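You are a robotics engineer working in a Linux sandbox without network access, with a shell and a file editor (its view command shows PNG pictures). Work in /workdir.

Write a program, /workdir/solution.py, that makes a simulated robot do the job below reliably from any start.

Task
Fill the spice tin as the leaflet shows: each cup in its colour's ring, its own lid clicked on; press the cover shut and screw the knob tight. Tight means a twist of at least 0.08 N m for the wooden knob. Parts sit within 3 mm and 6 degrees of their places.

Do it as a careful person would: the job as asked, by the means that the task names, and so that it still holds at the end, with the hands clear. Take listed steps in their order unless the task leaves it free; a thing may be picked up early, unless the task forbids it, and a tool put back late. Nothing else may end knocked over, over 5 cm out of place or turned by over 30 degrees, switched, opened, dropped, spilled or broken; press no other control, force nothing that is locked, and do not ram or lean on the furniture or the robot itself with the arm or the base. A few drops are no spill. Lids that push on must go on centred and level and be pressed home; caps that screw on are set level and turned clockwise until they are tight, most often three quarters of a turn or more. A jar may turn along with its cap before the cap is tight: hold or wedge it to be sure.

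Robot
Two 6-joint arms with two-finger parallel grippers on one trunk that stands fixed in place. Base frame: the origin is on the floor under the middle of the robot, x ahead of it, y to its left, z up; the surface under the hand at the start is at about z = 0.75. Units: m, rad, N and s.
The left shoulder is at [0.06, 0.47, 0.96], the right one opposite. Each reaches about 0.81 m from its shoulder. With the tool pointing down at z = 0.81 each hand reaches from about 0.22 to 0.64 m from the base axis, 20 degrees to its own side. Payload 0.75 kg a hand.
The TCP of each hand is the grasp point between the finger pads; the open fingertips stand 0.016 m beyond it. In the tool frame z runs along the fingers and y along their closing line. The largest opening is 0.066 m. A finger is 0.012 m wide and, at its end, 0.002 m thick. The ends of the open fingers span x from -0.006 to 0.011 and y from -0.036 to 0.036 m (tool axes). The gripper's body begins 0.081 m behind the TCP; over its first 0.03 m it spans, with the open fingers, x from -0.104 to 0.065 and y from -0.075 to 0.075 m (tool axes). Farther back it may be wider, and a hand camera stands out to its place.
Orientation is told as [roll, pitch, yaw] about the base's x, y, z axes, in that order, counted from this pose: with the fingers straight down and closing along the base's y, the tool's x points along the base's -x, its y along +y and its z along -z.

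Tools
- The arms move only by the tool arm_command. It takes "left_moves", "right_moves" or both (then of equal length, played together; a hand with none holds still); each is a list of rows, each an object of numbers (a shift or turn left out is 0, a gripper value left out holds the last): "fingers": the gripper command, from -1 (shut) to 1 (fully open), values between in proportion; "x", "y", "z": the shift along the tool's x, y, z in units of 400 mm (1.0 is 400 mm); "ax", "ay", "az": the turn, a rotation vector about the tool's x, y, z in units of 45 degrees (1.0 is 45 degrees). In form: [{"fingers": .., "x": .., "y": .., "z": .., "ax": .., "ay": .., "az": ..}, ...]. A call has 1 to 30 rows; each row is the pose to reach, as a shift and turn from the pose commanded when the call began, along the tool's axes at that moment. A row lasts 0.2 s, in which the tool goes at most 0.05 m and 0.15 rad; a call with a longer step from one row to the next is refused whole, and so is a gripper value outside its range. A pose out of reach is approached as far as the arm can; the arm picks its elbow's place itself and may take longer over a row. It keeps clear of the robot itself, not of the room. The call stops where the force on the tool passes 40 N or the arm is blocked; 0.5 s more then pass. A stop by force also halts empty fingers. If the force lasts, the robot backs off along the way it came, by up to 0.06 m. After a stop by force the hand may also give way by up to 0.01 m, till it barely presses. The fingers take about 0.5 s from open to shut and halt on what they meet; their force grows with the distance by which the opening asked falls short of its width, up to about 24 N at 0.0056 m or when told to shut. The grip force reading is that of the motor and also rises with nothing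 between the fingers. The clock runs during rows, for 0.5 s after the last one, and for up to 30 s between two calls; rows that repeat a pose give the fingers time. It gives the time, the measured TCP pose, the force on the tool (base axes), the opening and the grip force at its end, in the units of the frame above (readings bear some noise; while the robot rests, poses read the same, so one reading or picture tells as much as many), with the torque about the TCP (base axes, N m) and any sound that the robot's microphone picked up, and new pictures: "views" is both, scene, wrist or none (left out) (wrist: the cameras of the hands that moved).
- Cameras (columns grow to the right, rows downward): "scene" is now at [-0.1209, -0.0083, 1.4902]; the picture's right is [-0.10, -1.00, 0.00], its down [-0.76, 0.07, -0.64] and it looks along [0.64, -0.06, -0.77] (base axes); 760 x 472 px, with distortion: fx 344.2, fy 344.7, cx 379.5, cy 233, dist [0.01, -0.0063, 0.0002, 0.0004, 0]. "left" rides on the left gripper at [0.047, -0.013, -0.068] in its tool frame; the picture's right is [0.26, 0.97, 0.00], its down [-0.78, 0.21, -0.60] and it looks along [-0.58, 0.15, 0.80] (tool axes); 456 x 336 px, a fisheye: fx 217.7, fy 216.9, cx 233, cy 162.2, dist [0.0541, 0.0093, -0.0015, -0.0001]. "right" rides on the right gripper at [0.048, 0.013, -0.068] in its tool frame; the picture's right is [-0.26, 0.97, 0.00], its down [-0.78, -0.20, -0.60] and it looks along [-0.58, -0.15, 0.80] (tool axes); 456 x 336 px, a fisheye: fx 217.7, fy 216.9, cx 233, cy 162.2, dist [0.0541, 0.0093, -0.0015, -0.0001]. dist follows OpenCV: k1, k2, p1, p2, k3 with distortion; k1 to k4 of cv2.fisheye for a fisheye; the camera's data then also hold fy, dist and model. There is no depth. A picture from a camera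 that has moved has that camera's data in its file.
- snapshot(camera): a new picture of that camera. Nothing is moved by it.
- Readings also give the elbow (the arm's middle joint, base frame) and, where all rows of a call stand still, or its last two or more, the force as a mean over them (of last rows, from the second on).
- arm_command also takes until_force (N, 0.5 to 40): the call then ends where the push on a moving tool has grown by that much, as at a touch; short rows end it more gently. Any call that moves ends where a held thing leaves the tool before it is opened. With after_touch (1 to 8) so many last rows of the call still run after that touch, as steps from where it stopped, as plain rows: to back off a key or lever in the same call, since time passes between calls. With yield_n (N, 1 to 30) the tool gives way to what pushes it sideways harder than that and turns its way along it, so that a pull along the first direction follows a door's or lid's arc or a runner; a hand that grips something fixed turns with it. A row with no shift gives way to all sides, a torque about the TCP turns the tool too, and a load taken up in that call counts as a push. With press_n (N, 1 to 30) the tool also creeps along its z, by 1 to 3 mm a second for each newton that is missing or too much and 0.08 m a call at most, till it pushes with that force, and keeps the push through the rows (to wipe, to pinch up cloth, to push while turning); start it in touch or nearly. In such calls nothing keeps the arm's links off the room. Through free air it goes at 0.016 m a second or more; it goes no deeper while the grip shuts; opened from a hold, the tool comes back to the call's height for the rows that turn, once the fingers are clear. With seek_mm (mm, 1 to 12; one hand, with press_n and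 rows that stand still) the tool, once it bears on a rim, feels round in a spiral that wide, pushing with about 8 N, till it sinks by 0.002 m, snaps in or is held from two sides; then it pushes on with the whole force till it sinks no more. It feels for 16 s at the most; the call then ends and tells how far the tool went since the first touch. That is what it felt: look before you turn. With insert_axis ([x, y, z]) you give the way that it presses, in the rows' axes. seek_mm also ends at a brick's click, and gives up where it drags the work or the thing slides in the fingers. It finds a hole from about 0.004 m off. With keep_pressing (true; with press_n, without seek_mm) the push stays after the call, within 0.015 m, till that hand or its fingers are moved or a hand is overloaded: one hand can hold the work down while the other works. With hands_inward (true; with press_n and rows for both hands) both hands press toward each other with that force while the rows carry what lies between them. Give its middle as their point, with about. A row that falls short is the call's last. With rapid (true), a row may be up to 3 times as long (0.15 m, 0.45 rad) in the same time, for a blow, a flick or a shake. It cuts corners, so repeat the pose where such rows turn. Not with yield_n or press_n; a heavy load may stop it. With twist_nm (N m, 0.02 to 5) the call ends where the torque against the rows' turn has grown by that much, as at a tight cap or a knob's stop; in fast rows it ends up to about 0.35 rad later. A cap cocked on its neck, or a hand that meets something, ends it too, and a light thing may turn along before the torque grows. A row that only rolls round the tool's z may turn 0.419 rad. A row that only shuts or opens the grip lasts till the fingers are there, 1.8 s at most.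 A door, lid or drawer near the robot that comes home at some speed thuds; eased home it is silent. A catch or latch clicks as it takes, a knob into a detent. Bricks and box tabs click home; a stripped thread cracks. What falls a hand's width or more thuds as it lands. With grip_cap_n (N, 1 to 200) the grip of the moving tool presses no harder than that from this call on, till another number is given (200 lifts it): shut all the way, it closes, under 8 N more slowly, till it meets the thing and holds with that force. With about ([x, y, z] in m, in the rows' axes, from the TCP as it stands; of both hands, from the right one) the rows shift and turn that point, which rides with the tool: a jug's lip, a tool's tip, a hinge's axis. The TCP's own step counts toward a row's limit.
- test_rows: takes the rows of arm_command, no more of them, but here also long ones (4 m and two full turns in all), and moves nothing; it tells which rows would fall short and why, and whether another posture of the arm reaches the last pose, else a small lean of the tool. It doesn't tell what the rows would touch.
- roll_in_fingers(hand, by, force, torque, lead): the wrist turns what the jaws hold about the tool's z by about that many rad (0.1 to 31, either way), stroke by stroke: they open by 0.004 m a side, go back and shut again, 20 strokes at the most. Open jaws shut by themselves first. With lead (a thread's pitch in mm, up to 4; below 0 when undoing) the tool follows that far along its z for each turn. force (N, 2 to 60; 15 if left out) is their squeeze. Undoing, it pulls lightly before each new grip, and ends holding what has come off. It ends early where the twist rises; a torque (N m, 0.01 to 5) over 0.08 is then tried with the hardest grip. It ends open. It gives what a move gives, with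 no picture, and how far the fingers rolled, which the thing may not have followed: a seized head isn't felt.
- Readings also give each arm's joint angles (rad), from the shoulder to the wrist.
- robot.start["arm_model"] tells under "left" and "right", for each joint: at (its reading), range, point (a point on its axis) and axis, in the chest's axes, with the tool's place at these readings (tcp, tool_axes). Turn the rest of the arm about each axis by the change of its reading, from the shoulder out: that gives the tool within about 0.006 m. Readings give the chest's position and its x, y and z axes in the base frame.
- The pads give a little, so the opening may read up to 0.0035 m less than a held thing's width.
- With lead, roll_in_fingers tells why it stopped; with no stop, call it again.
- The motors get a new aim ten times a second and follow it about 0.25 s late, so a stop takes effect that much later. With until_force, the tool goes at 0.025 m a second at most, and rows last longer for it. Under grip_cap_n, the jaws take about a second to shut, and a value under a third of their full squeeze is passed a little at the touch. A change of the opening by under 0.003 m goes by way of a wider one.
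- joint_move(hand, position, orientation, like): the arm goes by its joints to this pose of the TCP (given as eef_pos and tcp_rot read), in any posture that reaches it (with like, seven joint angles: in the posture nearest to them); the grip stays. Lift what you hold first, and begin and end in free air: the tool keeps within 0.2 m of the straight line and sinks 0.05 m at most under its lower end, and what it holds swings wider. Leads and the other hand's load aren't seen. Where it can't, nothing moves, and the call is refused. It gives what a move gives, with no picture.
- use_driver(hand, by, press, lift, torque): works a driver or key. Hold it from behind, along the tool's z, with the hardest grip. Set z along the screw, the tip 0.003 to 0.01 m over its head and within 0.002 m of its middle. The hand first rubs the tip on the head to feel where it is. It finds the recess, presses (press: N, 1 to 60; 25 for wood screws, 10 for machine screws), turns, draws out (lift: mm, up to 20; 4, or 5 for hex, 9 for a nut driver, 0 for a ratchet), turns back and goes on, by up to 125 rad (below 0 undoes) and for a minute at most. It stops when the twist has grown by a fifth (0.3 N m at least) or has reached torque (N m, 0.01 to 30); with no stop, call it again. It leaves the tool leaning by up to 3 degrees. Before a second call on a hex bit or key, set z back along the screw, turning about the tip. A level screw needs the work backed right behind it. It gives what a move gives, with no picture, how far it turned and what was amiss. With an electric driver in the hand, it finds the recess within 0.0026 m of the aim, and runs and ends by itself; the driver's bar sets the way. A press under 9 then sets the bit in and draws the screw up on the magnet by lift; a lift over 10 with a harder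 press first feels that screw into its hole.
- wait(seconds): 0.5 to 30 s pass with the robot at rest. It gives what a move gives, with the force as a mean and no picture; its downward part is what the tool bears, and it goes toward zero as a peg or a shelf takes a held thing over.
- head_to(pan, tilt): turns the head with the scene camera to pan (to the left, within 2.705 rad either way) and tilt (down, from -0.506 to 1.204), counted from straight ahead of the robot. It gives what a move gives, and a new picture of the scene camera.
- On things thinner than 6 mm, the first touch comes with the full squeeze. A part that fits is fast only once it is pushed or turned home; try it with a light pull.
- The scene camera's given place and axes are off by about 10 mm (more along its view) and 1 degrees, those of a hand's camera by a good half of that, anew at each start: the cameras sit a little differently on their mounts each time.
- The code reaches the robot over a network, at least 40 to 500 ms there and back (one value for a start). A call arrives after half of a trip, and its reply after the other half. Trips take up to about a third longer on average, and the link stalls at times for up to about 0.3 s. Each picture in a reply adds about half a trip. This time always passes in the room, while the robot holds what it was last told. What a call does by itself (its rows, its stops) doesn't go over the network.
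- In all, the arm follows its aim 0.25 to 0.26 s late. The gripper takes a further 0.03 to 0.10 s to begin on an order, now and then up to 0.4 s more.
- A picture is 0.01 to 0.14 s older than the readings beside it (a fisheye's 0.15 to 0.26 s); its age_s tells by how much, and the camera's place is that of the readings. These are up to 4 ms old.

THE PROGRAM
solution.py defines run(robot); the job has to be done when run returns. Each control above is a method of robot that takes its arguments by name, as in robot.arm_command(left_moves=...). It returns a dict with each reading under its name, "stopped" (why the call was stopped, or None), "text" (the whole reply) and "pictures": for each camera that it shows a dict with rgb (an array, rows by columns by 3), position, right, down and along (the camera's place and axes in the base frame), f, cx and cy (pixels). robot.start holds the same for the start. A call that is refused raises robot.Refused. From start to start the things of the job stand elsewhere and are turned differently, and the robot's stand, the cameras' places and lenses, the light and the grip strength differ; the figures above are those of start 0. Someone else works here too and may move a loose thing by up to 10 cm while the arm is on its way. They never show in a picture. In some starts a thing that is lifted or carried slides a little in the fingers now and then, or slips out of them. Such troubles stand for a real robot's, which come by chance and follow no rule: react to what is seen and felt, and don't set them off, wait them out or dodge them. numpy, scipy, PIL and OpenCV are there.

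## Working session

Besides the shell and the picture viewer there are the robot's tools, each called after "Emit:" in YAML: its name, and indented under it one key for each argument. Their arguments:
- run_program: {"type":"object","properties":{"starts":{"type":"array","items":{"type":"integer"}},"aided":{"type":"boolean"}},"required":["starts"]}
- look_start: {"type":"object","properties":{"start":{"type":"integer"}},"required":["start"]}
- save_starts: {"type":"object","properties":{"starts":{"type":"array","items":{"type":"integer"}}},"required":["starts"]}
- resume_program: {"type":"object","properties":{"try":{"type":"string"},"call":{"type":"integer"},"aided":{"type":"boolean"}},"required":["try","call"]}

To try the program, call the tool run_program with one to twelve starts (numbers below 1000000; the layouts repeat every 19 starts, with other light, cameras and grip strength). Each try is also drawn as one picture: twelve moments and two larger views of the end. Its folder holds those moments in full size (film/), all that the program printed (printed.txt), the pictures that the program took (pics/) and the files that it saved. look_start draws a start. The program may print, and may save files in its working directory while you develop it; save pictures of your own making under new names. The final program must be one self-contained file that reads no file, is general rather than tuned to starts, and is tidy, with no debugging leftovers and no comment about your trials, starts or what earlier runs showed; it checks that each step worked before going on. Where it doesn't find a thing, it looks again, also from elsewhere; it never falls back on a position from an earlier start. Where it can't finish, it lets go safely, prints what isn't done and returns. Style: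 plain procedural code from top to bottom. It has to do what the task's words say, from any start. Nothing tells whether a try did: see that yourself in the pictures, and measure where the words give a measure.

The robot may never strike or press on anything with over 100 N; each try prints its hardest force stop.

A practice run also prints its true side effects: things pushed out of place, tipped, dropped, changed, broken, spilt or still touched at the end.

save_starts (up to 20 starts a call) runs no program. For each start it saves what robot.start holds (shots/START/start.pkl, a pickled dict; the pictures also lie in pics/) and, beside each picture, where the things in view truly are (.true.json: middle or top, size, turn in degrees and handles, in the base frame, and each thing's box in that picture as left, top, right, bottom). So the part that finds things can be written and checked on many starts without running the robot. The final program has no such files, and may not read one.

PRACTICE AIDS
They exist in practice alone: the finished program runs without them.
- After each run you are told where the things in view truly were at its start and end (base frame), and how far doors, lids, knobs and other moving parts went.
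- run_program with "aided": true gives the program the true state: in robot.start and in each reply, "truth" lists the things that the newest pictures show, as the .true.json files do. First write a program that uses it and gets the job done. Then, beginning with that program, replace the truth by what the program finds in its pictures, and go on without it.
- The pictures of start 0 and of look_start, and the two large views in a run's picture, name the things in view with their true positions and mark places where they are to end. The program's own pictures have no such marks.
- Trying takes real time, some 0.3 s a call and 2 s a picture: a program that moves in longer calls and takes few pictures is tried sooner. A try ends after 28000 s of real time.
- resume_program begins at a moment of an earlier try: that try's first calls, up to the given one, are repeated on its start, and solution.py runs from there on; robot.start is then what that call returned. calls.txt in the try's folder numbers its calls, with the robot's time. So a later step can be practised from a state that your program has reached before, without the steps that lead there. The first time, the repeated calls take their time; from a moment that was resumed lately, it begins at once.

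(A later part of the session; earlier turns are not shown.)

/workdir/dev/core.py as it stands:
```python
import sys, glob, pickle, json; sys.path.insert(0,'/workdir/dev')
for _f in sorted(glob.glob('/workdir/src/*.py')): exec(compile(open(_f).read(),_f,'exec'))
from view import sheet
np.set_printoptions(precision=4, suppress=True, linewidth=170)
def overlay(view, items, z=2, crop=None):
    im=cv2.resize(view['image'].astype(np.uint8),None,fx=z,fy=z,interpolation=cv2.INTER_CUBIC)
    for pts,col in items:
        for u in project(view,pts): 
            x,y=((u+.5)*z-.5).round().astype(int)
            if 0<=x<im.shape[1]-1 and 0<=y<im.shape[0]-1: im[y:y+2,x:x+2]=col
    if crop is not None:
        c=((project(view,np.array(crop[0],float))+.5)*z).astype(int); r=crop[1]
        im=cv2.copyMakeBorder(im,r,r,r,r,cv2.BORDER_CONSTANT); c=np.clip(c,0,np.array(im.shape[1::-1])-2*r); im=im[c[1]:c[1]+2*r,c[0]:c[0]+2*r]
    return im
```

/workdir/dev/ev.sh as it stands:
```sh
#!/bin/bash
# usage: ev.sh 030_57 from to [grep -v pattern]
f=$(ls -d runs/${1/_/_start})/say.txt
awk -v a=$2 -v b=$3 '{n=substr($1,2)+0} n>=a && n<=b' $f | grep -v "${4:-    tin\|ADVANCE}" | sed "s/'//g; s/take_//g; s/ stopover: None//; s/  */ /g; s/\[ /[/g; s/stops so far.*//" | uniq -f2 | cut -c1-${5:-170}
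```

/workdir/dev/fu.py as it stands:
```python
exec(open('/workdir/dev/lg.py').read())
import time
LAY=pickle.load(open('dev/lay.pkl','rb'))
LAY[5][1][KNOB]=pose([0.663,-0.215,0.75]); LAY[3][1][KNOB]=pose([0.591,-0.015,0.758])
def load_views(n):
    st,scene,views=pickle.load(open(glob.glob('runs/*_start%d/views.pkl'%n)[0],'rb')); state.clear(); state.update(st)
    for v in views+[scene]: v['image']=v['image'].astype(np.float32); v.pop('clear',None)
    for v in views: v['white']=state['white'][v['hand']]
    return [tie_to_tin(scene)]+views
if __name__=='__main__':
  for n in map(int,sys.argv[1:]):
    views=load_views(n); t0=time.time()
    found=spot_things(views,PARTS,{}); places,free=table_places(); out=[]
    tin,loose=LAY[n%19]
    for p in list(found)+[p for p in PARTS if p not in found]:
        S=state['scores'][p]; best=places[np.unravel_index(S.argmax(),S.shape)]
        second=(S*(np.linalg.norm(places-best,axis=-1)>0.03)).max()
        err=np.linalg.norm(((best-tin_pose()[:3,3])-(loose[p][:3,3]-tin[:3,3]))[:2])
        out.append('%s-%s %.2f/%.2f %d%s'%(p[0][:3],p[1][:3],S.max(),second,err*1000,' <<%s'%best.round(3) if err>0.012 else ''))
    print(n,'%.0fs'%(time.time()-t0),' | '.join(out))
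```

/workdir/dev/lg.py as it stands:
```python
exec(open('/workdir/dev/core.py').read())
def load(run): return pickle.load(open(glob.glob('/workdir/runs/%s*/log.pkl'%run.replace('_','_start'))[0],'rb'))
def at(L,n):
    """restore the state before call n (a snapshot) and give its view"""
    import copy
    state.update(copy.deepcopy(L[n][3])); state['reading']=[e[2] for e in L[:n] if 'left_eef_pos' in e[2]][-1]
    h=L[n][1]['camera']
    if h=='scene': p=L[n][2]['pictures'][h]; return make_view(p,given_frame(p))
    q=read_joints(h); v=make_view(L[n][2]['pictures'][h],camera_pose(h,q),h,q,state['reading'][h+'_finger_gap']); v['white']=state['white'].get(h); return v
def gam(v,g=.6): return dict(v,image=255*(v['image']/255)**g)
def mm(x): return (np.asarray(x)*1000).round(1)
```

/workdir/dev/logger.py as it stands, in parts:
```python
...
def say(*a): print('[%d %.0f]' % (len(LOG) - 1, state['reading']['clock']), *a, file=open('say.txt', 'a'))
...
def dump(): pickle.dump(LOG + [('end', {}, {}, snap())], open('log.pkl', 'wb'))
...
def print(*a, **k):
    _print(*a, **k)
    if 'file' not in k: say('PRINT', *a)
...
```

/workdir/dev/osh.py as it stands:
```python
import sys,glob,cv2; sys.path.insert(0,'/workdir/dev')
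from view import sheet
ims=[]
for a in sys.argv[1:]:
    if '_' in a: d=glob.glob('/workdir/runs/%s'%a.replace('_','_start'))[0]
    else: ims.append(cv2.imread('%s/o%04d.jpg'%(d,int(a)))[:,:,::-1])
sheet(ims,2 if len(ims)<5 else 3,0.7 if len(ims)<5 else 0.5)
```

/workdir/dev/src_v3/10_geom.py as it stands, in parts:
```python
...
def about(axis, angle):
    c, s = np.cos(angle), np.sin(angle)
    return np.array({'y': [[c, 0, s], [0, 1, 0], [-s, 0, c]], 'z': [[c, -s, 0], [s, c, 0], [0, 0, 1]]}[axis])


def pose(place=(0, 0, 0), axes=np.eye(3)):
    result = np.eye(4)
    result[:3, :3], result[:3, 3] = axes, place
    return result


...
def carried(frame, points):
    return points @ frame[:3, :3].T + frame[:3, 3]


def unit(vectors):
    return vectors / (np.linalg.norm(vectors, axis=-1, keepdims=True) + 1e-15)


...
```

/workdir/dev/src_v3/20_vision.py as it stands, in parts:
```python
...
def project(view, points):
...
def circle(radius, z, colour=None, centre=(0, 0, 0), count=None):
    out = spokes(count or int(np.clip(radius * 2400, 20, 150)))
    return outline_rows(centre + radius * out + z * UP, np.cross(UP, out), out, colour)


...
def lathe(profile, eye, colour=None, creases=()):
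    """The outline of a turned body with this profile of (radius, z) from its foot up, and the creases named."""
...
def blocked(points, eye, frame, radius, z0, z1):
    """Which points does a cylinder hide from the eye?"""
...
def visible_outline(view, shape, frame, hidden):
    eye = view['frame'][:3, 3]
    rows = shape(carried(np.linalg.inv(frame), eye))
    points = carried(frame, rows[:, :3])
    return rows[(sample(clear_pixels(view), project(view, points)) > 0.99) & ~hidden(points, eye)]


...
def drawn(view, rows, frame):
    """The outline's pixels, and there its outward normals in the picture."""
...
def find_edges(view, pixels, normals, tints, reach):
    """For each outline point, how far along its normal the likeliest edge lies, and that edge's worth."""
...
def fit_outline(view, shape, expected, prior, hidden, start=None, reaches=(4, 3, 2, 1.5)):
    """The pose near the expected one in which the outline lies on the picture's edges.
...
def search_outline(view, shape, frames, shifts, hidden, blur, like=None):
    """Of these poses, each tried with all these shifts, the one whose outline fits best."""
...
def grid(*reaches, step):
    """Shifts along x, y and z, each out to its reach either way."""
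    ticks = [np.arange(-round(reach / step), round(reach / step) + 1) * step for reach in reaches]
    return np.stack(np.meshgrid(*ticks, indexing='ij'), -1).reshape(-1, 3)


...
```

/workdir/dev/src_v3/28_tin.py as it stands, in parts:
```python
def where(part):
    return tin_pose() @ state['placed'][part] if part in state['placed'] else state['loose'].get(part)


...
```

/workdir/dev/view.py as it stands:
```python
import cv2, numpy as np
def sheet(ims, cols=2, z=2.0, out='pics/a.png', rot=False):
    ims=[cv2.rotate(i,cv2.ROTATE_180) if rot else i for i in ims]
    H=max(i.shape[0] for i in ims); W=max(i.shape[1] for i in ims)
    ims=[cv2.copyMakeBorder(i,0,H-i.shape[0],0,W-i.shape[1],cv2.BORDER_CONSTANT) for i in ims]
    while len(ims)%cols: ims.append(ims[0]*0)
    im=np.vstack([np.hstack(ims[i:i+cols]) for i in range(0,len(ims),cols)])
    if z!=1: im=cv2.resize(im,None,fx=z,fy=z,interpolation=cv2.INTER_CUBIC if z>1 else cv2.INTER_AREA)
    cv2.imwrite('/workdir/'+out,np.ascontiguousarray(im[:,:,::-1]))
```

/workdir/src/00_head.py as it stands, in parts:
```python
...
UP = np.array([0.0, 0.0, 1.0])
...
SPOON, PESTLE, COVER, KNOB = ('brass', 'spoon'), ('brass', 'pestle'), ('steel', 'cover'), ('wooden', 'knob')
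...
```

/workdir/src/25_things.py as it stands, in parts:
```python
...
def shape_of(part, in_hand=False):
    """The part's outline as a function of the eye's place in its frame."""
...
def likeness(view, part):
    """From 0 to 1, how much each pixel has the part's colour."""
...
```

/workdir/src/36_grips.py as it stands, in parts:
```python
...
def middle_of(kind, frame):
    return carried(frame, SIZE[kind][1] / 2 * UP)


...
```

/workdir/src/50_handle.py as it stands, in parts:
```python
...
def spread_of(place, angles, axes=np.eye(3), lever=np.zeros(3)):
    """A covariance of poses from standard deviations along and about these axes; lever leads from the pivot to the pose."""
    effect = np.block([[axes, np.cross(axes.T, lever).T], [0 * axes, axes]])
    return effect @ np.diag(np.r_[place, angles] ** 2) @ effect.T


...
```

View /workdir/pics/a.png

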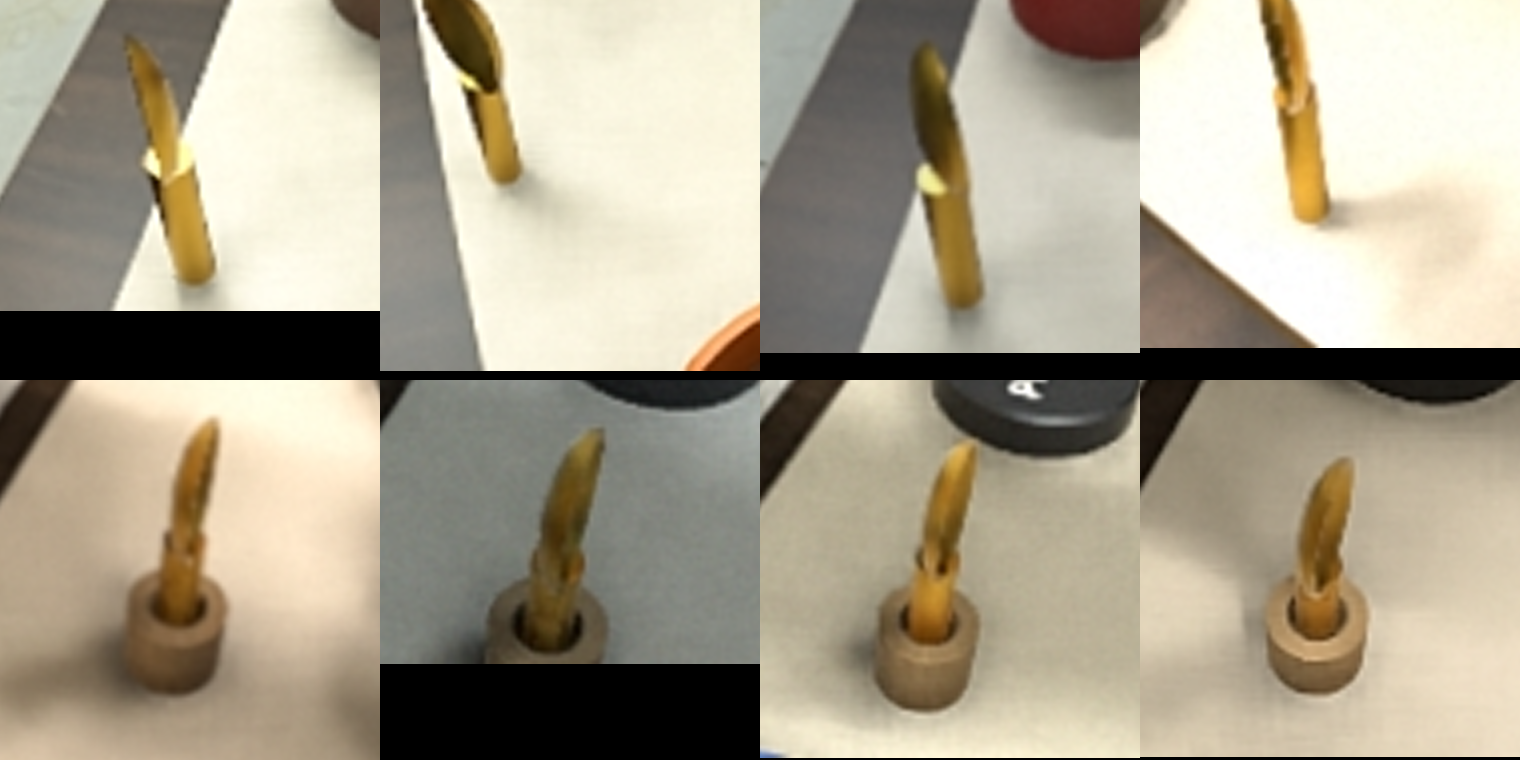

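```bash
cd /workdir && cat > dev/sp4.py <<'E'
exec(open('/workdir/dev/lg.py').read())
ims=[]
def handle(eye): return lathe(np.array([(3.6,0),(3.6,30)])/1000,eye,'brass',[1])
for run,n in (('030_59',78),('030_59',80),('030_63',89),('030_72',94)):
    L=load(run); v=at(L,n); f=where(SPOON)
    s=search_outline(v,handle,[f],grid(.02,.02,0,step=.001),nothing_hidden,1.0,likeness(v,SPOON))
    seen,P,share,c=fit_outline(v,handle,s,spread_of([.01,.01,.002],[.008,.008,.02]),nothing_hidden)
    t=[x for x in L[n][2]['truth'] if 'spoon' in x['name']][0]
    print(share,c,mm(seen[:3,3]-f[:3,3]),mm(middle_of('spoon',seen)-t['centre']),t)
    rows=shape_of(SPOON,True)(carried(np.linalg.inv(seen),v['frame'][:3,3])); h=handle(carried(np.linalg.inv(seen),v['frame'][:3,3]))
    ims.append(overlay(v,[(carried(seen,rows[:,:3]),(255,0,255)),(carried(seen,h[:,:3]),(0,0,255))],6,(middle_of('spoon',seen),240))[::-1,::-1])
sheet(ims,4,0.8)
E
python dev/sp4.py
```

```text
0.78 39 [-3.4  2.5  0.5] [-3.6 -5.   0.3] {'name': 'brass spice spoon', 'centre': [0.297, 0.109, 0.786], 'size': [0.019, 0.007, 0.057], 'yaw': -60.0, 'tilt': 0, 'foot_top_z': [0.758, 0.815]}
0.4 20 [-9.4 18.1 -0.2] [ -2.7 -10.9  -0.4] {'name': 'brass spice spoon', 'centre': [0.297, 0.109, 0.786], 'size': [0.019, 0.007, 0.057], 'yaw': -60.0, 'tilt': 0, 'foot_top_z': [0.758, 0.815]}
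0.7551020408163265 37 [-1.3  1.4 -0.2] [5.3 2.1 1.5] {'name': 'brass spice spoon', 'centre': [0.299, -0.019, 0.786], 'size': [0.019, 0.007, 0.057], 'yaw': 120.0, 'tilt': 0, 'foot_top_z': [0.758, 0.815]}
0.76 38 [ 9.8 15.5 -0.5] [18.5  9.3 -4.8] {'name': 'brass spice spoon', 'centre': [0.354, 0.146, 0.786], 'size': [0.019, 0.007, 0.057], 'yaw': -119.0, 'tilt': 0, 'foot_top_z': [0.758, 0.815]}
```

View /workdir/pics/a.png

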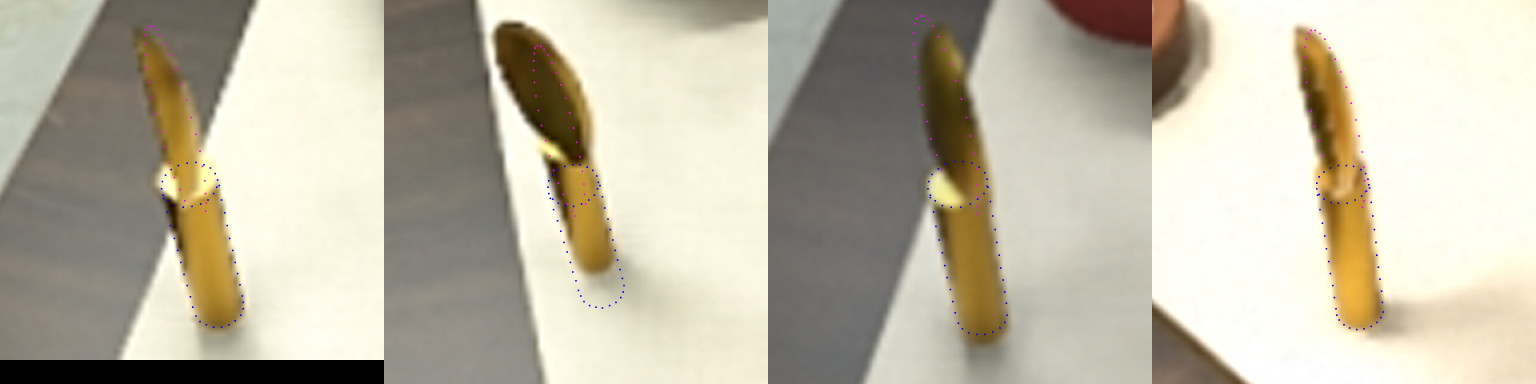

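```bash
cd /workdir && cat > dev/sp5.py <<'E'
exec(open('/workdir/dev/lg.py').read())
import re
def handle(eye): return lathe(np.array([(3.6,0),(3.6,30)])/1000,eye,'brass',[1])
def sleeve(eye,r=.012,h=.016,ri=.0062): return np.vstack([lathe([(r,0),(r,h)],eye,None,[1]),circle(ri,h)])
def both(eye):
    a=handle(eye); a=a[~blocked(a[:,:3],eye,np.eye(4),.012,0,.016)]
    b=sleeve(eye); b=b[~blocked(b[:,:3],eye,np.eye(4),.0036,0,.05)]
    return np.vstack([a,b])
D=[]
cases=[('030_59',78),('030_59',80),('030_63',89),('030_63',91),('030_72',94),('030_72',96)]
for s in (57,59,60,61,63,64,65,66,68,69,72,74):
    n=[int(re.match(r'\[(\d+)',l).group(1)) for l in open('runs/030_start%d/say.txt'%s) if 'locate brass-spoon' in l][0]
    cases.append(('030_%d'%s,n))
for i,(run,n) in enumerate(cases):
    L=load(run); v=at(L,n); f=where(SPOON)
    t=[x for x in L[n][2]['truth'] if 'spoon' in x['name']][0]
    f=pose(f[:3,3],about('z',np.radians(t['yaw'])))
    sh=handle if i<6 else both
    s=search_outline(v,sh,[f],grid(.03,.03,0,step=.001),nothing_hidden,1.0,likeness(v,SPOON) if i<6 else None)
    seen,P,share,c=fit_outline(v,sh,s,spread_of([.01,.01,.002],[.008,.008,.002]),nothing_hidden)
    print(run,n,'%.2f'%share,c,mm(seen[:3,3]-f[:3,3]),mm(middle_of('spoon',seen)-t['centre']),t['yaw'],t['tilt'])
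    if share>.6: D.append(({k:v[k] for k in v if k not in (1.0,)},seen))
pickle.dump(D,open('dev/sp5.pkl','wb'))
E
python dev/sp5.py
cat > dev/sp6.py <<'E'
exec(open('/workdir/dev/lg.py').read())
from scipy.optimize import minimize
D=pickle.load(open('dev/sp5.pkl','rb'))
def bowl(eye,p):
    a,b,d,y0,zc,sl=p[:6]*np.array([1e-3]*5+[1])
    A=np.array([[a/b,0,0],[0,sl,np.sign(d)],[0,1,0]]); c=np.array([0,y0,zc]); d=abs(d)
    rows=lathe([(b,0),(b*p[6],d*.55),(b*.35,d)],np.linalg.solve(A,eye-c),'brass')
    rows=np.hstack([rows[:,:3]@A.T+c,unit(rows[:,3:6]@A.T),rows[:,6:9]@np.linalg.inv(A),rows[:,9:]])
    return rows[rows[:,2]>.032]
def cost(p,w=1.0):
    tot=[]
    for v,f in D:
        rows=visible_outline(v,lambda e:bowl(e,p),f,nothing_hidden); px,nn=drawn(v,rows,f); d,wo=find_edges(v,px,nn,rows[:,9:],3)
        tot.append(np.mean(wo*np.exp(-(d/w)**2)))
    return -np.mean(tot)
best=None
for sg in (1,-1):
    p=np.array([9.5,14,3.5*sg,-1.5*sg,43,0,.75])
    for w in (1.8,1.0):
        r=minimize(cost,p,args=(w,),method='Nelder-Mead',options=dict(maxfev=350,initial_simplex=np.vstack([p,p+np.diag([1,1,1,1,1,.05,.1])]))); p=r.x
    print(sg,r.fun,p)
    if best is None or r.fun<best[0]: best=(r.fun,p)
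p=best[1]; ims=[]
for v,f in D[:8]:
    e=carried(np.linalg.inv(f),v['frame'][:3,3]); ims.append(overlay(v,[(carried(f,bowl(e,p)[:,:3]),(255,0,255))],6,(carried(f,.04*UP),150))[::-1,::-1])
sheet(ims,4,1)
E
python dev/sp6.py
```

```text
030_59 78 0.78 39 [-3.4  2.5  0.5] [-3.6 -5.   0.3] -60.0 0
030_59 80 0.78 38 [-9.2 25.  -0.5] [-2.6 -4.  -0.7] -60.0 0
030_63 89 0.76 37 [-1.3  1.4 -0.2] [5.3 2.1 1.5] 120.0 0
030_63 91 0.69 34 [-8.6 21.9  0. ] [5.7 1.3 1.8] 120.0 0
030_72 94 0.76 38 [ 9.8 15.5 -0.5] [18.5  9.3 -4.8] -119.0 0
030_72 96 0.76 38 [-0.2 -1.4 -0.6] [17.8  8.1 -5.2] -119.0 0
030_57 80 0.55 41 [ 1.7 -1.  -0.4] [-5.2 -4.9  0.5] -90.0 0
030_59 59 0.42 42 [ 3.6 -2.5 -0.1] [  2.5 -15.2  -0.1] -90.0 0
030_60 54 0.49 33 [ 1.7  0.1 -0.2] [ 2.8 -8.1  1.6] -90.0 0
030_61 56 0.55 51 [ 4.2 -2.7 -0.1] [ 7.1 -4.5  0.6] -90.0 0
030_63 73 0.35 35 [ 0.9  3.7 -0.2] [3.3 5.7 0.9] -90.0 0
030_64 59 0.54 55 [ 2.6 -2.  -0.8] [-8.2 -2.1  0.5] -90.0 0
030_65 56 0.29 29 [  4.1 -21.9  -0. ] [  6.3 -27.7   2. ] -90.0 0
030_66 57 0.51 51 [ 6.6 -3.2 -0.1] [-0.6  3.6  0.8] -90.0 0
030_68 55 0.35 35 [ 2.2 -1.4 -0.3] [-1.8 -4.2  0.9] -90.0 0
030_69 58 0.54 50 [ 2.1 -2.3 -0.9] [ 1.  -5.7 -0. ] -90.0 0
030_72 76 0.50 51 [ 2.5 -6.  -1.3] [12.5 -8.6 -5. ] -90.0 0
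030_74 57 0.60 52 [ 4.3 -0.  -0.2] [ 2.1 -4.7  0.6] -90.0 0
1 -0.5721137901298358 [ 8.8695 16.3966  4.1689 -2.1031 41.6604  0.0019  0.8602]
-1 -0.5164528963761407 [ 5.581  12.6299 -4.3191  1.5471 41.0893 -0.0396  1.1965]
```

View /workdir/pics/a.png

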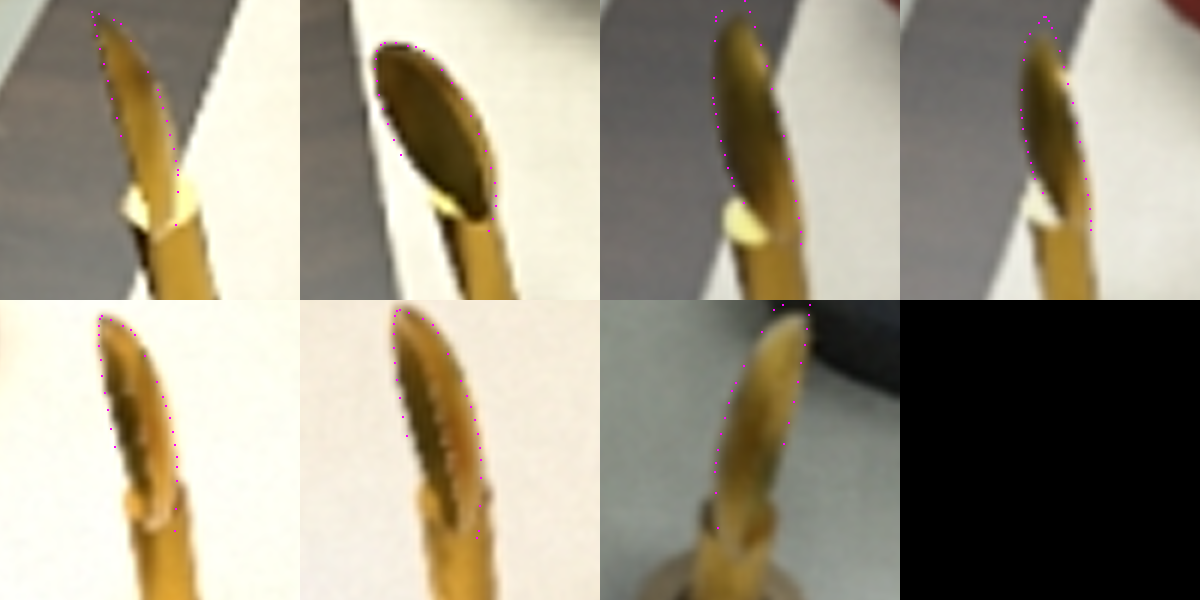

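```bash
cd /workdir && cat dev/fu4.py | head -50; cat > dev/kn.py <<'E'
exec(open('/workdir/dev/lg.py').read())
LAY=pickle.load(open('dev/lay.pkl','rb'))
for i,(tin,loose) in LAY.items():
    f=loose.get(KNOB); print(i, None if f is None else ((f[:3,3]-tin[:3,3]).round(3), f[:2,3].round(3)), end=' | ')
ims=[]
for run,lay in (('030_61',4),('030_69',12)):
    L=load(run); k=[x for e in L for x in e[2].get('truth',[]) or [] if 'knob' in x['name']]
    c=np.array(k[0]['centre']) if k else {4:np.array([.605,-.109,.764]),12:np.array([.619,-.256,.764])}[lay]
    row=[]
    for n in range(1,34):
        if L[n][0]=='snapshot':
            v=at(L,n); u=project(v,c); d=np.linalg.norm(v['frame'][:3,3]-c)
            if 5<u[0]<v['image'].shape[1]-5 and 5<u[1]<v['image'].shape[0]-5 and (c-v['frame'][:3,3])@v['frame'][:3,2]>0: row.append((d if v['fisheye'] else 0,overlay(gam(v,.7),[],3,(c,130))))
    row.sort(key=lambda r:r[0]); print([round(r[0],2) for r in row]); ims+=[r[1] for r in row[:5]]
sheet(ims,5,1)
E
python dev/kn.py
```

```text
exec(open('/workdir/dev/fu.py').read().split("if __name__")[0])
def blob(view):
    im=np.log(cv2.GaussianBlur(view['image'],(0,0),0.8)+12)
    return im
def standout(view, part, places):
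    """inside differs from a calm surround"""
    im=blob(view); r,h=SIZE[part[1]]; eye=view['frame'][:3,3]
    mid=places+h/2*UP; ray=unit(mid-eye); a=unit(np.cross(ray,UP)); b=np.cross(ray,a)
    def ring(rad,n): 
        s=spokes(n); return mid[:,None]+rad*(a[:,None]*s[None,:,:1]+b[:,None]*s[None,:,1:2])
    pin=project(view,np.concatenate([ring(0.004,4),ring(0.008,8),ring(0.0115,12)],1)); pout=project(view,ring(0.024,16))
    I,O=sample(im,pin),sample(im,pout)
    d=np.linalg.norm(I[:,:,None]-O[:,None],axis=-1)   # inside x outside
    return np.minimum(np.sort(d,2)[:,:,1],0.35).mean(1)/0.35
orig=place_scores
for n in (24,31,34,22,33):
    views=load_views(n); tin,loose=LAY[n%19]
    known={p:pose(f[:3,3]-tin[:3,3]+tin_pose()[:3,3],f[:3,:3]) for p,f in loose.items() if p!=KNOB}
    places,free=table_places(); masked=[without(v,known) for v in views]; out=[]
    for name in ('orig','noLike','standout','both'):
        def ps(view,part,pl):
            if name=='orig': return orig(view,part,pl)
            if name=='standout': return standout(view,part,pl)
            global likeness; keep=likeness; likeness=lambda v,p: np.ones(v['image'].shape[:2],np.float32)
            r=orig(view,part,pl)/0.4; likeness=keep
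            return r if name=='noLike' else np.sqrt(r*standout(view,part,pl))
        place_scores=ps
        S=joint_scores(masked,KNOB,places,free&apart_from(places,KNOB,known)); top=[]
        for k in range(4):
            b=places[np.unravel_index(S.argmax(),S.shape)]; top.append('%.2f(%d,%d)'%(S.max(),*((b-tin_pose()[:3,3])[:2]*1000))); S=S*(np.linalg.norm(places-b,axis=-1)>0.03)
        print(n,name,*top)
0 (array([ 0.08 , -0.143, -0.021]), array([ 0.53 , -0.203])) | 1 (array([ 0.158, -0.146, -0.021]), array([ 0.508, -0.156])) | 2 (array([ 0.149, -0.164, -0.021]), array([ 0.599, -0.324])) | 3 (array([-0.196,  0.394, -0.021]), array([0.254, 0.384])) | 4 (array([-0.193,  0.322, -0.021]), array([0.207, 0.312])) | 5 (array([-0.196,  0.403, -0.021]), array([0.254, 0.343])) | 6 (array([-0.19 ,  0.517, -0.021]), array([0.26 , 0.407])) | 7 (array([ 0.086, -0.137, -0.021]), array([ 0.486, -0.147])) | 8 (array([ 0.143, -0.062, -0.021]), array([ 0.543, -0.122])) | 9 (array([ 0.143,  0.073, -0.021]), array([0.543, 0.013])) | 10 (array([ 0.149,  0.031, -0.021]), array([ 0.599, -0.129])) | 11 (array([ 0.14 ,  0.079, -0.021]), array([0.54 , 0.119])) | 12 (array([ 0.26 ,  0.388, -0.021]), array([0.61 , 0.278])) | 13 (array([ 0.077, -0.146, -0.021]), array([ 0.477, -0.156])) | 14 (array([ 0.05 , -0.134, -0.021]), array([ 0.4  , -0.144])) | 15 (array([-0.238, -0.371, -0.021]), array([ 0.262, -0.481])) | 16 (array([ 0.278, -0.077, -0.021]), array([ 0.628, -0.087])) | 17 (array([ 0.137, -0.062, -0.021]), array([ 0.587, -0.022])) | 18 (array([ 0.101, -0.167, -0.021]), array([ 0.501, -0.327])) | [0, np.float64(0.27), np.float64(0.31), np.float64(0.37), np.float64(0.37), np.float64(0.39), np.float64(0.39), np.float64(0.4), np.float64(0.4), np.float64(0.41), np.float64(0.48), np.float64(0.52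), np.float64(0.55)]
[0, np.float64(0.31), np.float64(0.36), np.float64(0.41), np.float64(0.43), np.float64(0.44), np.float64(0.45), np.float64(0.46), np.float64(0.5), np.float64(0.51), np.float64(0.54), np.float64(0.55), np.float64(0.64)]
```

View /workdir/pics/a.png

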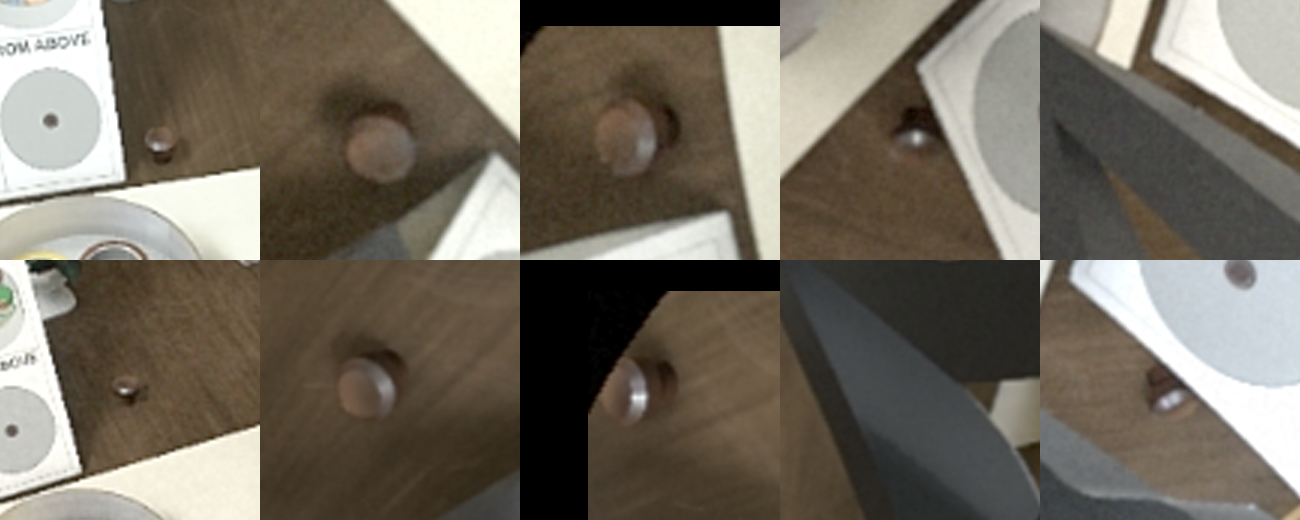

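```bash
cd /workdir && grep -h "SEATED.*\(lid\|cover\).*snapped False" runs/030_start*/say.txt | cut -c1-150 | head; grep -c PRESSED runs/030_start*/say.txt | tr '\n' ' '; echo; grep -c FEEL runs/030_start*/say.txt | sed 's/runs.030_start//; s/.say.txt//' | tr '\n' ' '; echo; dev/ev.sh 030_66 455 520 "    tin\|ADVANCE\|travel" 160 | grep -v "KEPT" | head -42
```

```text
runs/030_start57/say.txt:1 runs/030_start59/say.txt:0 runs/030_start60/say.txt:1 runs/030_start61/say.txt:0 runs/030_start63/say.txt:0 runs/030_start64/say.txt:3 runs/030_start65/say.txt:2 runs/030_start66/say.txt:1 runs/030_start68/say.txt:3 runs/030_start69/say.txt:1 runs/030_start72/say.txt:0 runs/030_start74/say.txt:0 
57:10 59:6 60:5 61:10 63:3 64:7 65:5 66:24 68:3 69:7 72:2 74:4 
[459 757] set down tool [252.3 6.6 825.8] F [0.1, -1.9, -4.6] T [-0.04, -0.11, -0.06] gap 65.9
[459 757] PLAN brown-lid {cost: 0.53, hand: right, lean: 0.0, cost: 0.23, yaw: 0.0, leave_yaw: 2.49,}
[462 769] locate brown-lid True 0.77 73 col 0.75 moved [-1.4 1.3 0. ] tilt [0. -0.] vs truth [2.7 5.8 1.7] 0
[465 773] grasped brown-lid tool [251.4 7.6 777.3] F [-1.33, -4.0, 3.44] T [0.09, -0.16, 0.01] gap 52.6
[467 775] held seat [-204. 85.9 34.5] tilt [0.7 6.6]
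[470 783] held seat [1. -0.4 39.5] tilt [1.3 -2.7]
[472 784] held seat [2. 0.5 14.6] tilt [-2.1 -6.3]
[473 786] hover brown-lid [0.3 0.4 10.6]
[475 791] FEEL brown-lid entry [0.5 -0.2 4.3] then [0.2 0.3 4. ] False tool [455. -78.1 823.6] F [-5.7, -6.1, 4.1] T [0.16, -0.1, 0.05] gap 52.6
[476 791] held seat [0.2 0.3 4. ] tilt [-3. 0.8]
[478 793] held seat [-1.4 -0.6 17.2] tilt [8. 9.9]
[480 794] held seat [0.7 1.5 14.9] tilt [-5.9 -3.3]
[484 798] hover brown-lid [-1.3 -1.2 8.3]
[486 804] FEEL brown-lid entry [0.7 0.2 4.4] then [0.4 0.4 4.2] False tool [455.3 -78. 823.9] F [-3.8, -4.1, 4.5] T [-0.01, 0.0, 0.09] gap 52.6
[487 804] held seat [0.4 0.4 4.2] tilt [1.9 -0.6]
[489 805] held seat [-1.4 -1.7 16.6] tilt [6.5 8.4]
[491 806] held seat [1.2 1.5 15.6] tilt [-5.2 -3.9]
[494 810] hover brown-lid [0.1 0.2 11.1]
[496 815] FEEL brown-lid entry [-0.2 0.4 4.2] then [-0.7 1. 3.9] False tool [454.2 -77.5 823.6] F [-8.2, -8.5, 4.1] T [0.05, -0.22, 0.04] gap 52.6
[497 815] held seat [-0.7 1. 3.9] tilt [0.9 -2.2]
[499 817] held seat [-1. -1. 17.3] tilt [9.9 6. ]
[501 818] held seat [-0.2 -0.2 10.4] tilt [-2.4 -3.4]
[501 818] hover brown-lid [-0.2 -0.2 10.4]
[503 824] FEEL brown-lid entry [0.6 0.5 6.1] then [-0.9 2. 4.1] False tool [453.9 -76.5 823.8] F [-5.4, -4.3, 2.9] T [-0.02, 0.08, 0.05] gap 52.6
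[504 824] held seat [-0.9 2. 4.1] tilt [-0.7 -1. ]
[506 826] held seat [-1.4 1.1 22.1] tilt [3.5 7.1]
[508 827] held seat [2.4 1. 15.8] tilt [-10.3 -8.9]
[510 828] held seat [0.8 0.7 13.6] tilt [-5.2 -3.9]
[514 832] hover brown-lid [0.8 0.5 10.5]
[516 838] FEEL brown-lid entry [-0.9 0.5 4.2] then [-0.7 1.4 3.8] False tool [454.2 -77.1 823.5] F [-7.0, -8.6, 2.3] T [0.12, -0.09, 0.03] gap 52.6
[517 838] held seat [-0.7 1.4 3.8] tilt [0.9 -2.2]
[518 840] PRINT brown lid: it does not go into its place
```

```bash
cd /workdir && python - <<'E'
import re,glob,numpy as np
for kind in ('lid','cover','cup','pestle','spoon'):
    print('==',kind)
    for f in sorted(glob.glob('runs/030_start*/say.txt')):
        if f.endswith(('63/say.txt','72/say.txt')): continue
        out=[]
        for l in open(f):
            m=re.search(r'FEEL \S+-%s entry \[(.*?)\] then \[(.*?)\] (\w+)'%kind,l)
            if m:
                a,b=[np.array(x.split(),float) for x in m.groups()[:2]]; out.append('%.1f>%.1f%s'%(a[2],b[2],'s' if m.group(3)=='True' else ''))
            m=re.search(r'lowered \S+-%s entry \[(.*?)\] snapped (\w+)'%kind,l)
            if m: out.append('[%.1f%s]'%(np.array(m.group(1).split(),float)[2],'' if m.group(2)=='True' or kind not in ('lid','cover') else '!'))
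        print(f[14:16],' '.join(out)[:200],end='\n' if kind in('lid','cup') else ' | ')
    print()
E
```

```text
== lid
57 3.0>-0.9s [3.0] [1.1] 3.1>3.0 3.4>-0.4 [3.4] [-0.5] [0.5] 3.0>3.7 [0.3] 4.2>1.8 [4.2]
59 4.7>0.9 [4.7!] [0.9] [1.4] 5.0>4.6 4.3>2.1 [4.3] 3.2>0.4 [3.2!] 3.6>2.8 [3.6] [2.7]
60 [0.3] 3.9>-1.7s [3.9] [0.2] [-0.2] [2.1] 3.1>0.1s [3.1] 4.1>2.7 [4.1]
61 5.6>5.9 [0.2] [0.7] [0.1] [1.3] [1.9] 5.1>5.2 4.7>4.7 4.2>4.2 3.5>0.3 [3.5] 3.6>-0.2 [3.6]
64 3.8>-0.6s [3.8] [-0.9] [0.3] 3.2>2.4 [3.2!] 3.6>2.3 [3.6] [2.1] 5.7>5.8 [2.5]
65 [1.5] 5.0>0.8 [5.0] 3.6>-0.7s [3.6] [2.2] [1.1] [2.5]
66 4.7>3.6 [1.0] 3.7>-0.8s [3.7] 4.3>4.0 4.4>4.2 4.2>3.9 6.1>4.1 4.2>3.8 5.3>0.9 [5.3] 5.0>4.8 4.6>4.9 4.4>4.2 [2.7] 4.7>4.8 4.7>4.5 4.8>4.8 4.7>4.6 4.5>4.9 3.6>0.6 [3.6] 3.1>1.7s [3.1] [2.7]
68 [0.5] [-0.2] [-0.7] 4.1>1.0 [4.1] [1.1] [2.1] [1.3]
69 [-0.1] [1.6] [-0.0] 4.1>4.1 3.8>3.4 [1.4] [1.3] 4.4>1.6 [4.4] 4.3>2.7 [4.3!]
74 [1.4] [0.5] 4.3>0.8 [4.3] [0.2] [-0.8] [1.8] 5.5>5.6 [2.1]

== cover
57 [2.5!] | 59 [4.9!] | 60 8.0>3.6 [8.0!] | 61 [3.5!] | 64 8.7>5.7 [4.2!] | 65 6.4>3.1 [6.4!] | 66 8.4>5.0 6.9>4.8 [4.1!] | 68 5.6>1.1 [5.6!] | 69 5.6>3.6 [5.6!] | 74  | 
== cup
57 14.1>13.8 14.4>13.5 [14.4] 14.8>9.9 [14.8] [13.6] 18.1>16.7 [12.9] [11.9] [13.2] [13.2]
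59 14.4>11.4 [14.4] [12.4] [13.8] [11.4] [12.9] [13.1] [10.6]
60 [13.2] [11.8] 15.0>13.7 [15.0] [10.3] [13.2] [13.1] [12.7]
61 [12.6] 15.8>11.0 [15.8] [13.4] [12.7] 16.5>13.0 [16.5] [13.0] 15.5>13.5 [15.5]
64 14.8>12.9 [14.8] [12.8] [7.2] [11.0] [10.9] [13.2] [11.1]
65 [12.0] [12.5] [12.9] [11.5] [13.9] 14.1>11.4 [14.1]
66 [13.7] [13.9] 14.1>7.0 [14.1] 14.4>12.6 [14.4] [12.8] [10.7] 14.4>11.0 [14.4]
68 [12.8] [13.3] [13.0] [12.0] [13.3] [13.0] 15.0>13.7 [12.9]
69 16.1>13.7 [16.1] [12.8] [13.5] [12.3] [13.6] [13.6] [13.7]
74 [13.1] [8.1] [12.7] [12.9] [13.5] [13.3] [12.2]

== pestle
57 [13.0] | 59 [12.9] | 60 [10.0] | 61 [12.7] | 64 [12.8] | 65 [12.5] | 66 [13.5] | 68 [12.8] | 69 16.1>13.6 [16.1] | 74 14.5>12.8 [14.5] | 
== spoon
57 14.3>11.8 [14.3] | 59  | 60 [13.3] | 61 14.6>13.4 [14.6] | 64 15.1>7.4 [15.1] | 65 14.0>9.1 [14.0] | 66 14.4>14.4 [13.9] | 68 [13.7] | 69 [12.3] | 74 16.1>9.9 [16.1] | 
```

```bash
cd /workdir && grep -h "locate steel" runs/030_start*/say.txt | sed 's/  */ /g' | cut -c1-130; dev/ev.sh 030_74 568 640 "    tin\|ADVANCE\|travel" 150 | head -12; python dev/osh.py 030_74 572 605 030_69 504 030_57 $(grep -m1 "locate steel" runs/030_start57/say.txt | cut -c2-4)
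```

```text
[567 1101] locate steel-cover True 0.54 85 col 1.00 moved [-2. 2.8 0.1] tilt [ 0. -0.]
[737 1197] locate steel-cover True 0.76 122 col 1.00 moved [-1.3 -0.8 -0.9] tilt [ 0. -0.]
[452 733] locate steel-cover True 0.76 121 col 1.00 moved [ 3. -0.8 0.7] tilt [-0. -0.]
[510 832] locate steel-cover True 0.70 109 col 1.00 moved [2.3 2.4 2.8] tilt [-0. -0.]
[1087 2171] locate steel-cover False 0.49 77 col 1.00 moved [-0.2 0.9 0.5] tilt [-3.9 -9.1]
[1089 2173] locate steel-cover True 0.57 89 col 1.00 moved [-5.7 0.3 0. ] tilt [ 0. -0.]
[459 833] locate steel-cover True 0.76 124 col 1.00 moved [4.1 0.1 1. ] tilt [-0. -0.]
[511 886] locate steel-cover True 0.75 116 col 1.00 moved [-0.4 -1. -0.2] tilt [ 0. -0.]
[743 1144] locate steel-cover True 0.54 86 col 1.00 moved [2.2 0.7 1.2] tilt [-0. -0.]
[429 786] locate steel-cover True 0.77 122 col 1.00 moved [-1.6 -2.2 -0.1] tilt [-0. -0.]
[504 851] locate steel-cover True 0.55 88 col 1.00 moved [ 0.8 -1.1 0.6] tilt [-0. -0.]
[535 909] locate steel-cover False 0.49 77 col 1.00 moved [-1.4 -2.3 1.9] tilt [ 2. -2.]
[537 911] locate steel-cover True 0.66 100 col 1.00 moved [-7.1 10.5 0. ] tilt [-0. -0.]
[1531 2929] locate steel-cover True 0.56 92 col 1.00 moved [-1.5 -2. -4.3] tilt [ 0. -0.]
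[1564 2994] locate steel-cover True 0.52 84 col 1.00 moved [-0.9 -3.7 0. ] tilt [ 0. -0.]
[1597 3059] locate steel-cover False 0.47 78 col 1.00 moved [-0.4 -6.7 -3.1] tilt [ 5.3 -6.8]
[1599 3061] locate steel-cover True 0.57 93 col 1.00 moved [-4.2 8.3 0. ] tilt [ 0. -0.]
[1632 3125] locate steel-cover True 0.50 82 col 1.00 moved [ 1.7 -7.1 0. ] tilt [ 0. -0.]
[1665 3190] locate steel-cover False 0.49 81 col 1.00 moved [ 1.4 -7.4 -0.3] tilt [-3.1 -7.4]
[1667 3192] locate steel-cover True 0.50 83 col 1.00 moved [0.5 4.6 0. ] tilt [ 0. -0.]
[1700 3258] locate steel-cover True 0.58 95 col 1.00 moved [-2.2 -5. 0. ] tilt [-0. -0.]
[572 987] locate steel-cover True 0.53 75 col 1.00 moved [-9. 1.5 4.9] tilt [ 0. -0.]
[605 1048] locate steel-cover False 0.43 63 col 1.00 moved [-1. 3.7 -2.1] tilt [ 3.8 -0.1]
[630 1100] locate steel-cover False 0.33 48 col 1.00 moved [-5. 1.8 0.2] tilt [ 0.9 -1.6]
[655 1151] locate steel-cover False 0.32 46 col 1.00 moved [-5.1 1.7 0.6] tilt [ 0.1 -0.2]
[680 1203] locate steel-cover False 0.39 56 col 1.00 moved [-3.2 2.3 -0.6] tilt [ 1. -1.2]
[705 1254] locate steel-cover False 0.37 54 col 1.00 moved [-1.8 2. -1.1] tilt [ 3.4 -1.6]
[569 977] SEATED orange-lid 0.78 80 col 0.59 seat [-0.2 0.8 -0.2] tilt [1. -1.] snapped True
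[569 977] PLAN steel-cover {cost: 0.61, hand: right, lean: 0.4, cost: 0.31, yaw: 0.65, leave_yaw: 0.92,}
[572 987] locate steel-cover True 0.53 75 col 1.00 moved [-9. 1.5 4.9] tilt [0. -0.]
[580 997] PRINT steel cover: the fingers did not get hold of it
[603 1041] MAP steel-cover 0.37 [183. -258.]
[603 1041] PLAN steel-cover {cost: 0.6, hand: right, lean: 0.4, cost: 0.3, yaw: 0.39, leave_yaw: 0.92,}
[605 1048] locate steel-cover False 0.43 63 col 1.00 moved [-1. 3.7 -2.1] tilt [3.8 -0.1]
[605 1048] MAP steel-cover 0.14 None
[605 1048] PRINT steel cover: it is not where it was
[628 1093] MAP steel-cover 0.37 [183. -258.]
[628 1093] PLAN steel-cover {cost: 0.6, hand: right, lean: 0.4, cost: 0.3, yaw: 0.39, leave_yaw: 0.92,}
[630 1100] locate steel-cover False 0.33 48 col 1.00 moved [-5. 1.8 0.2] tilt [0.9 -1.6]
```

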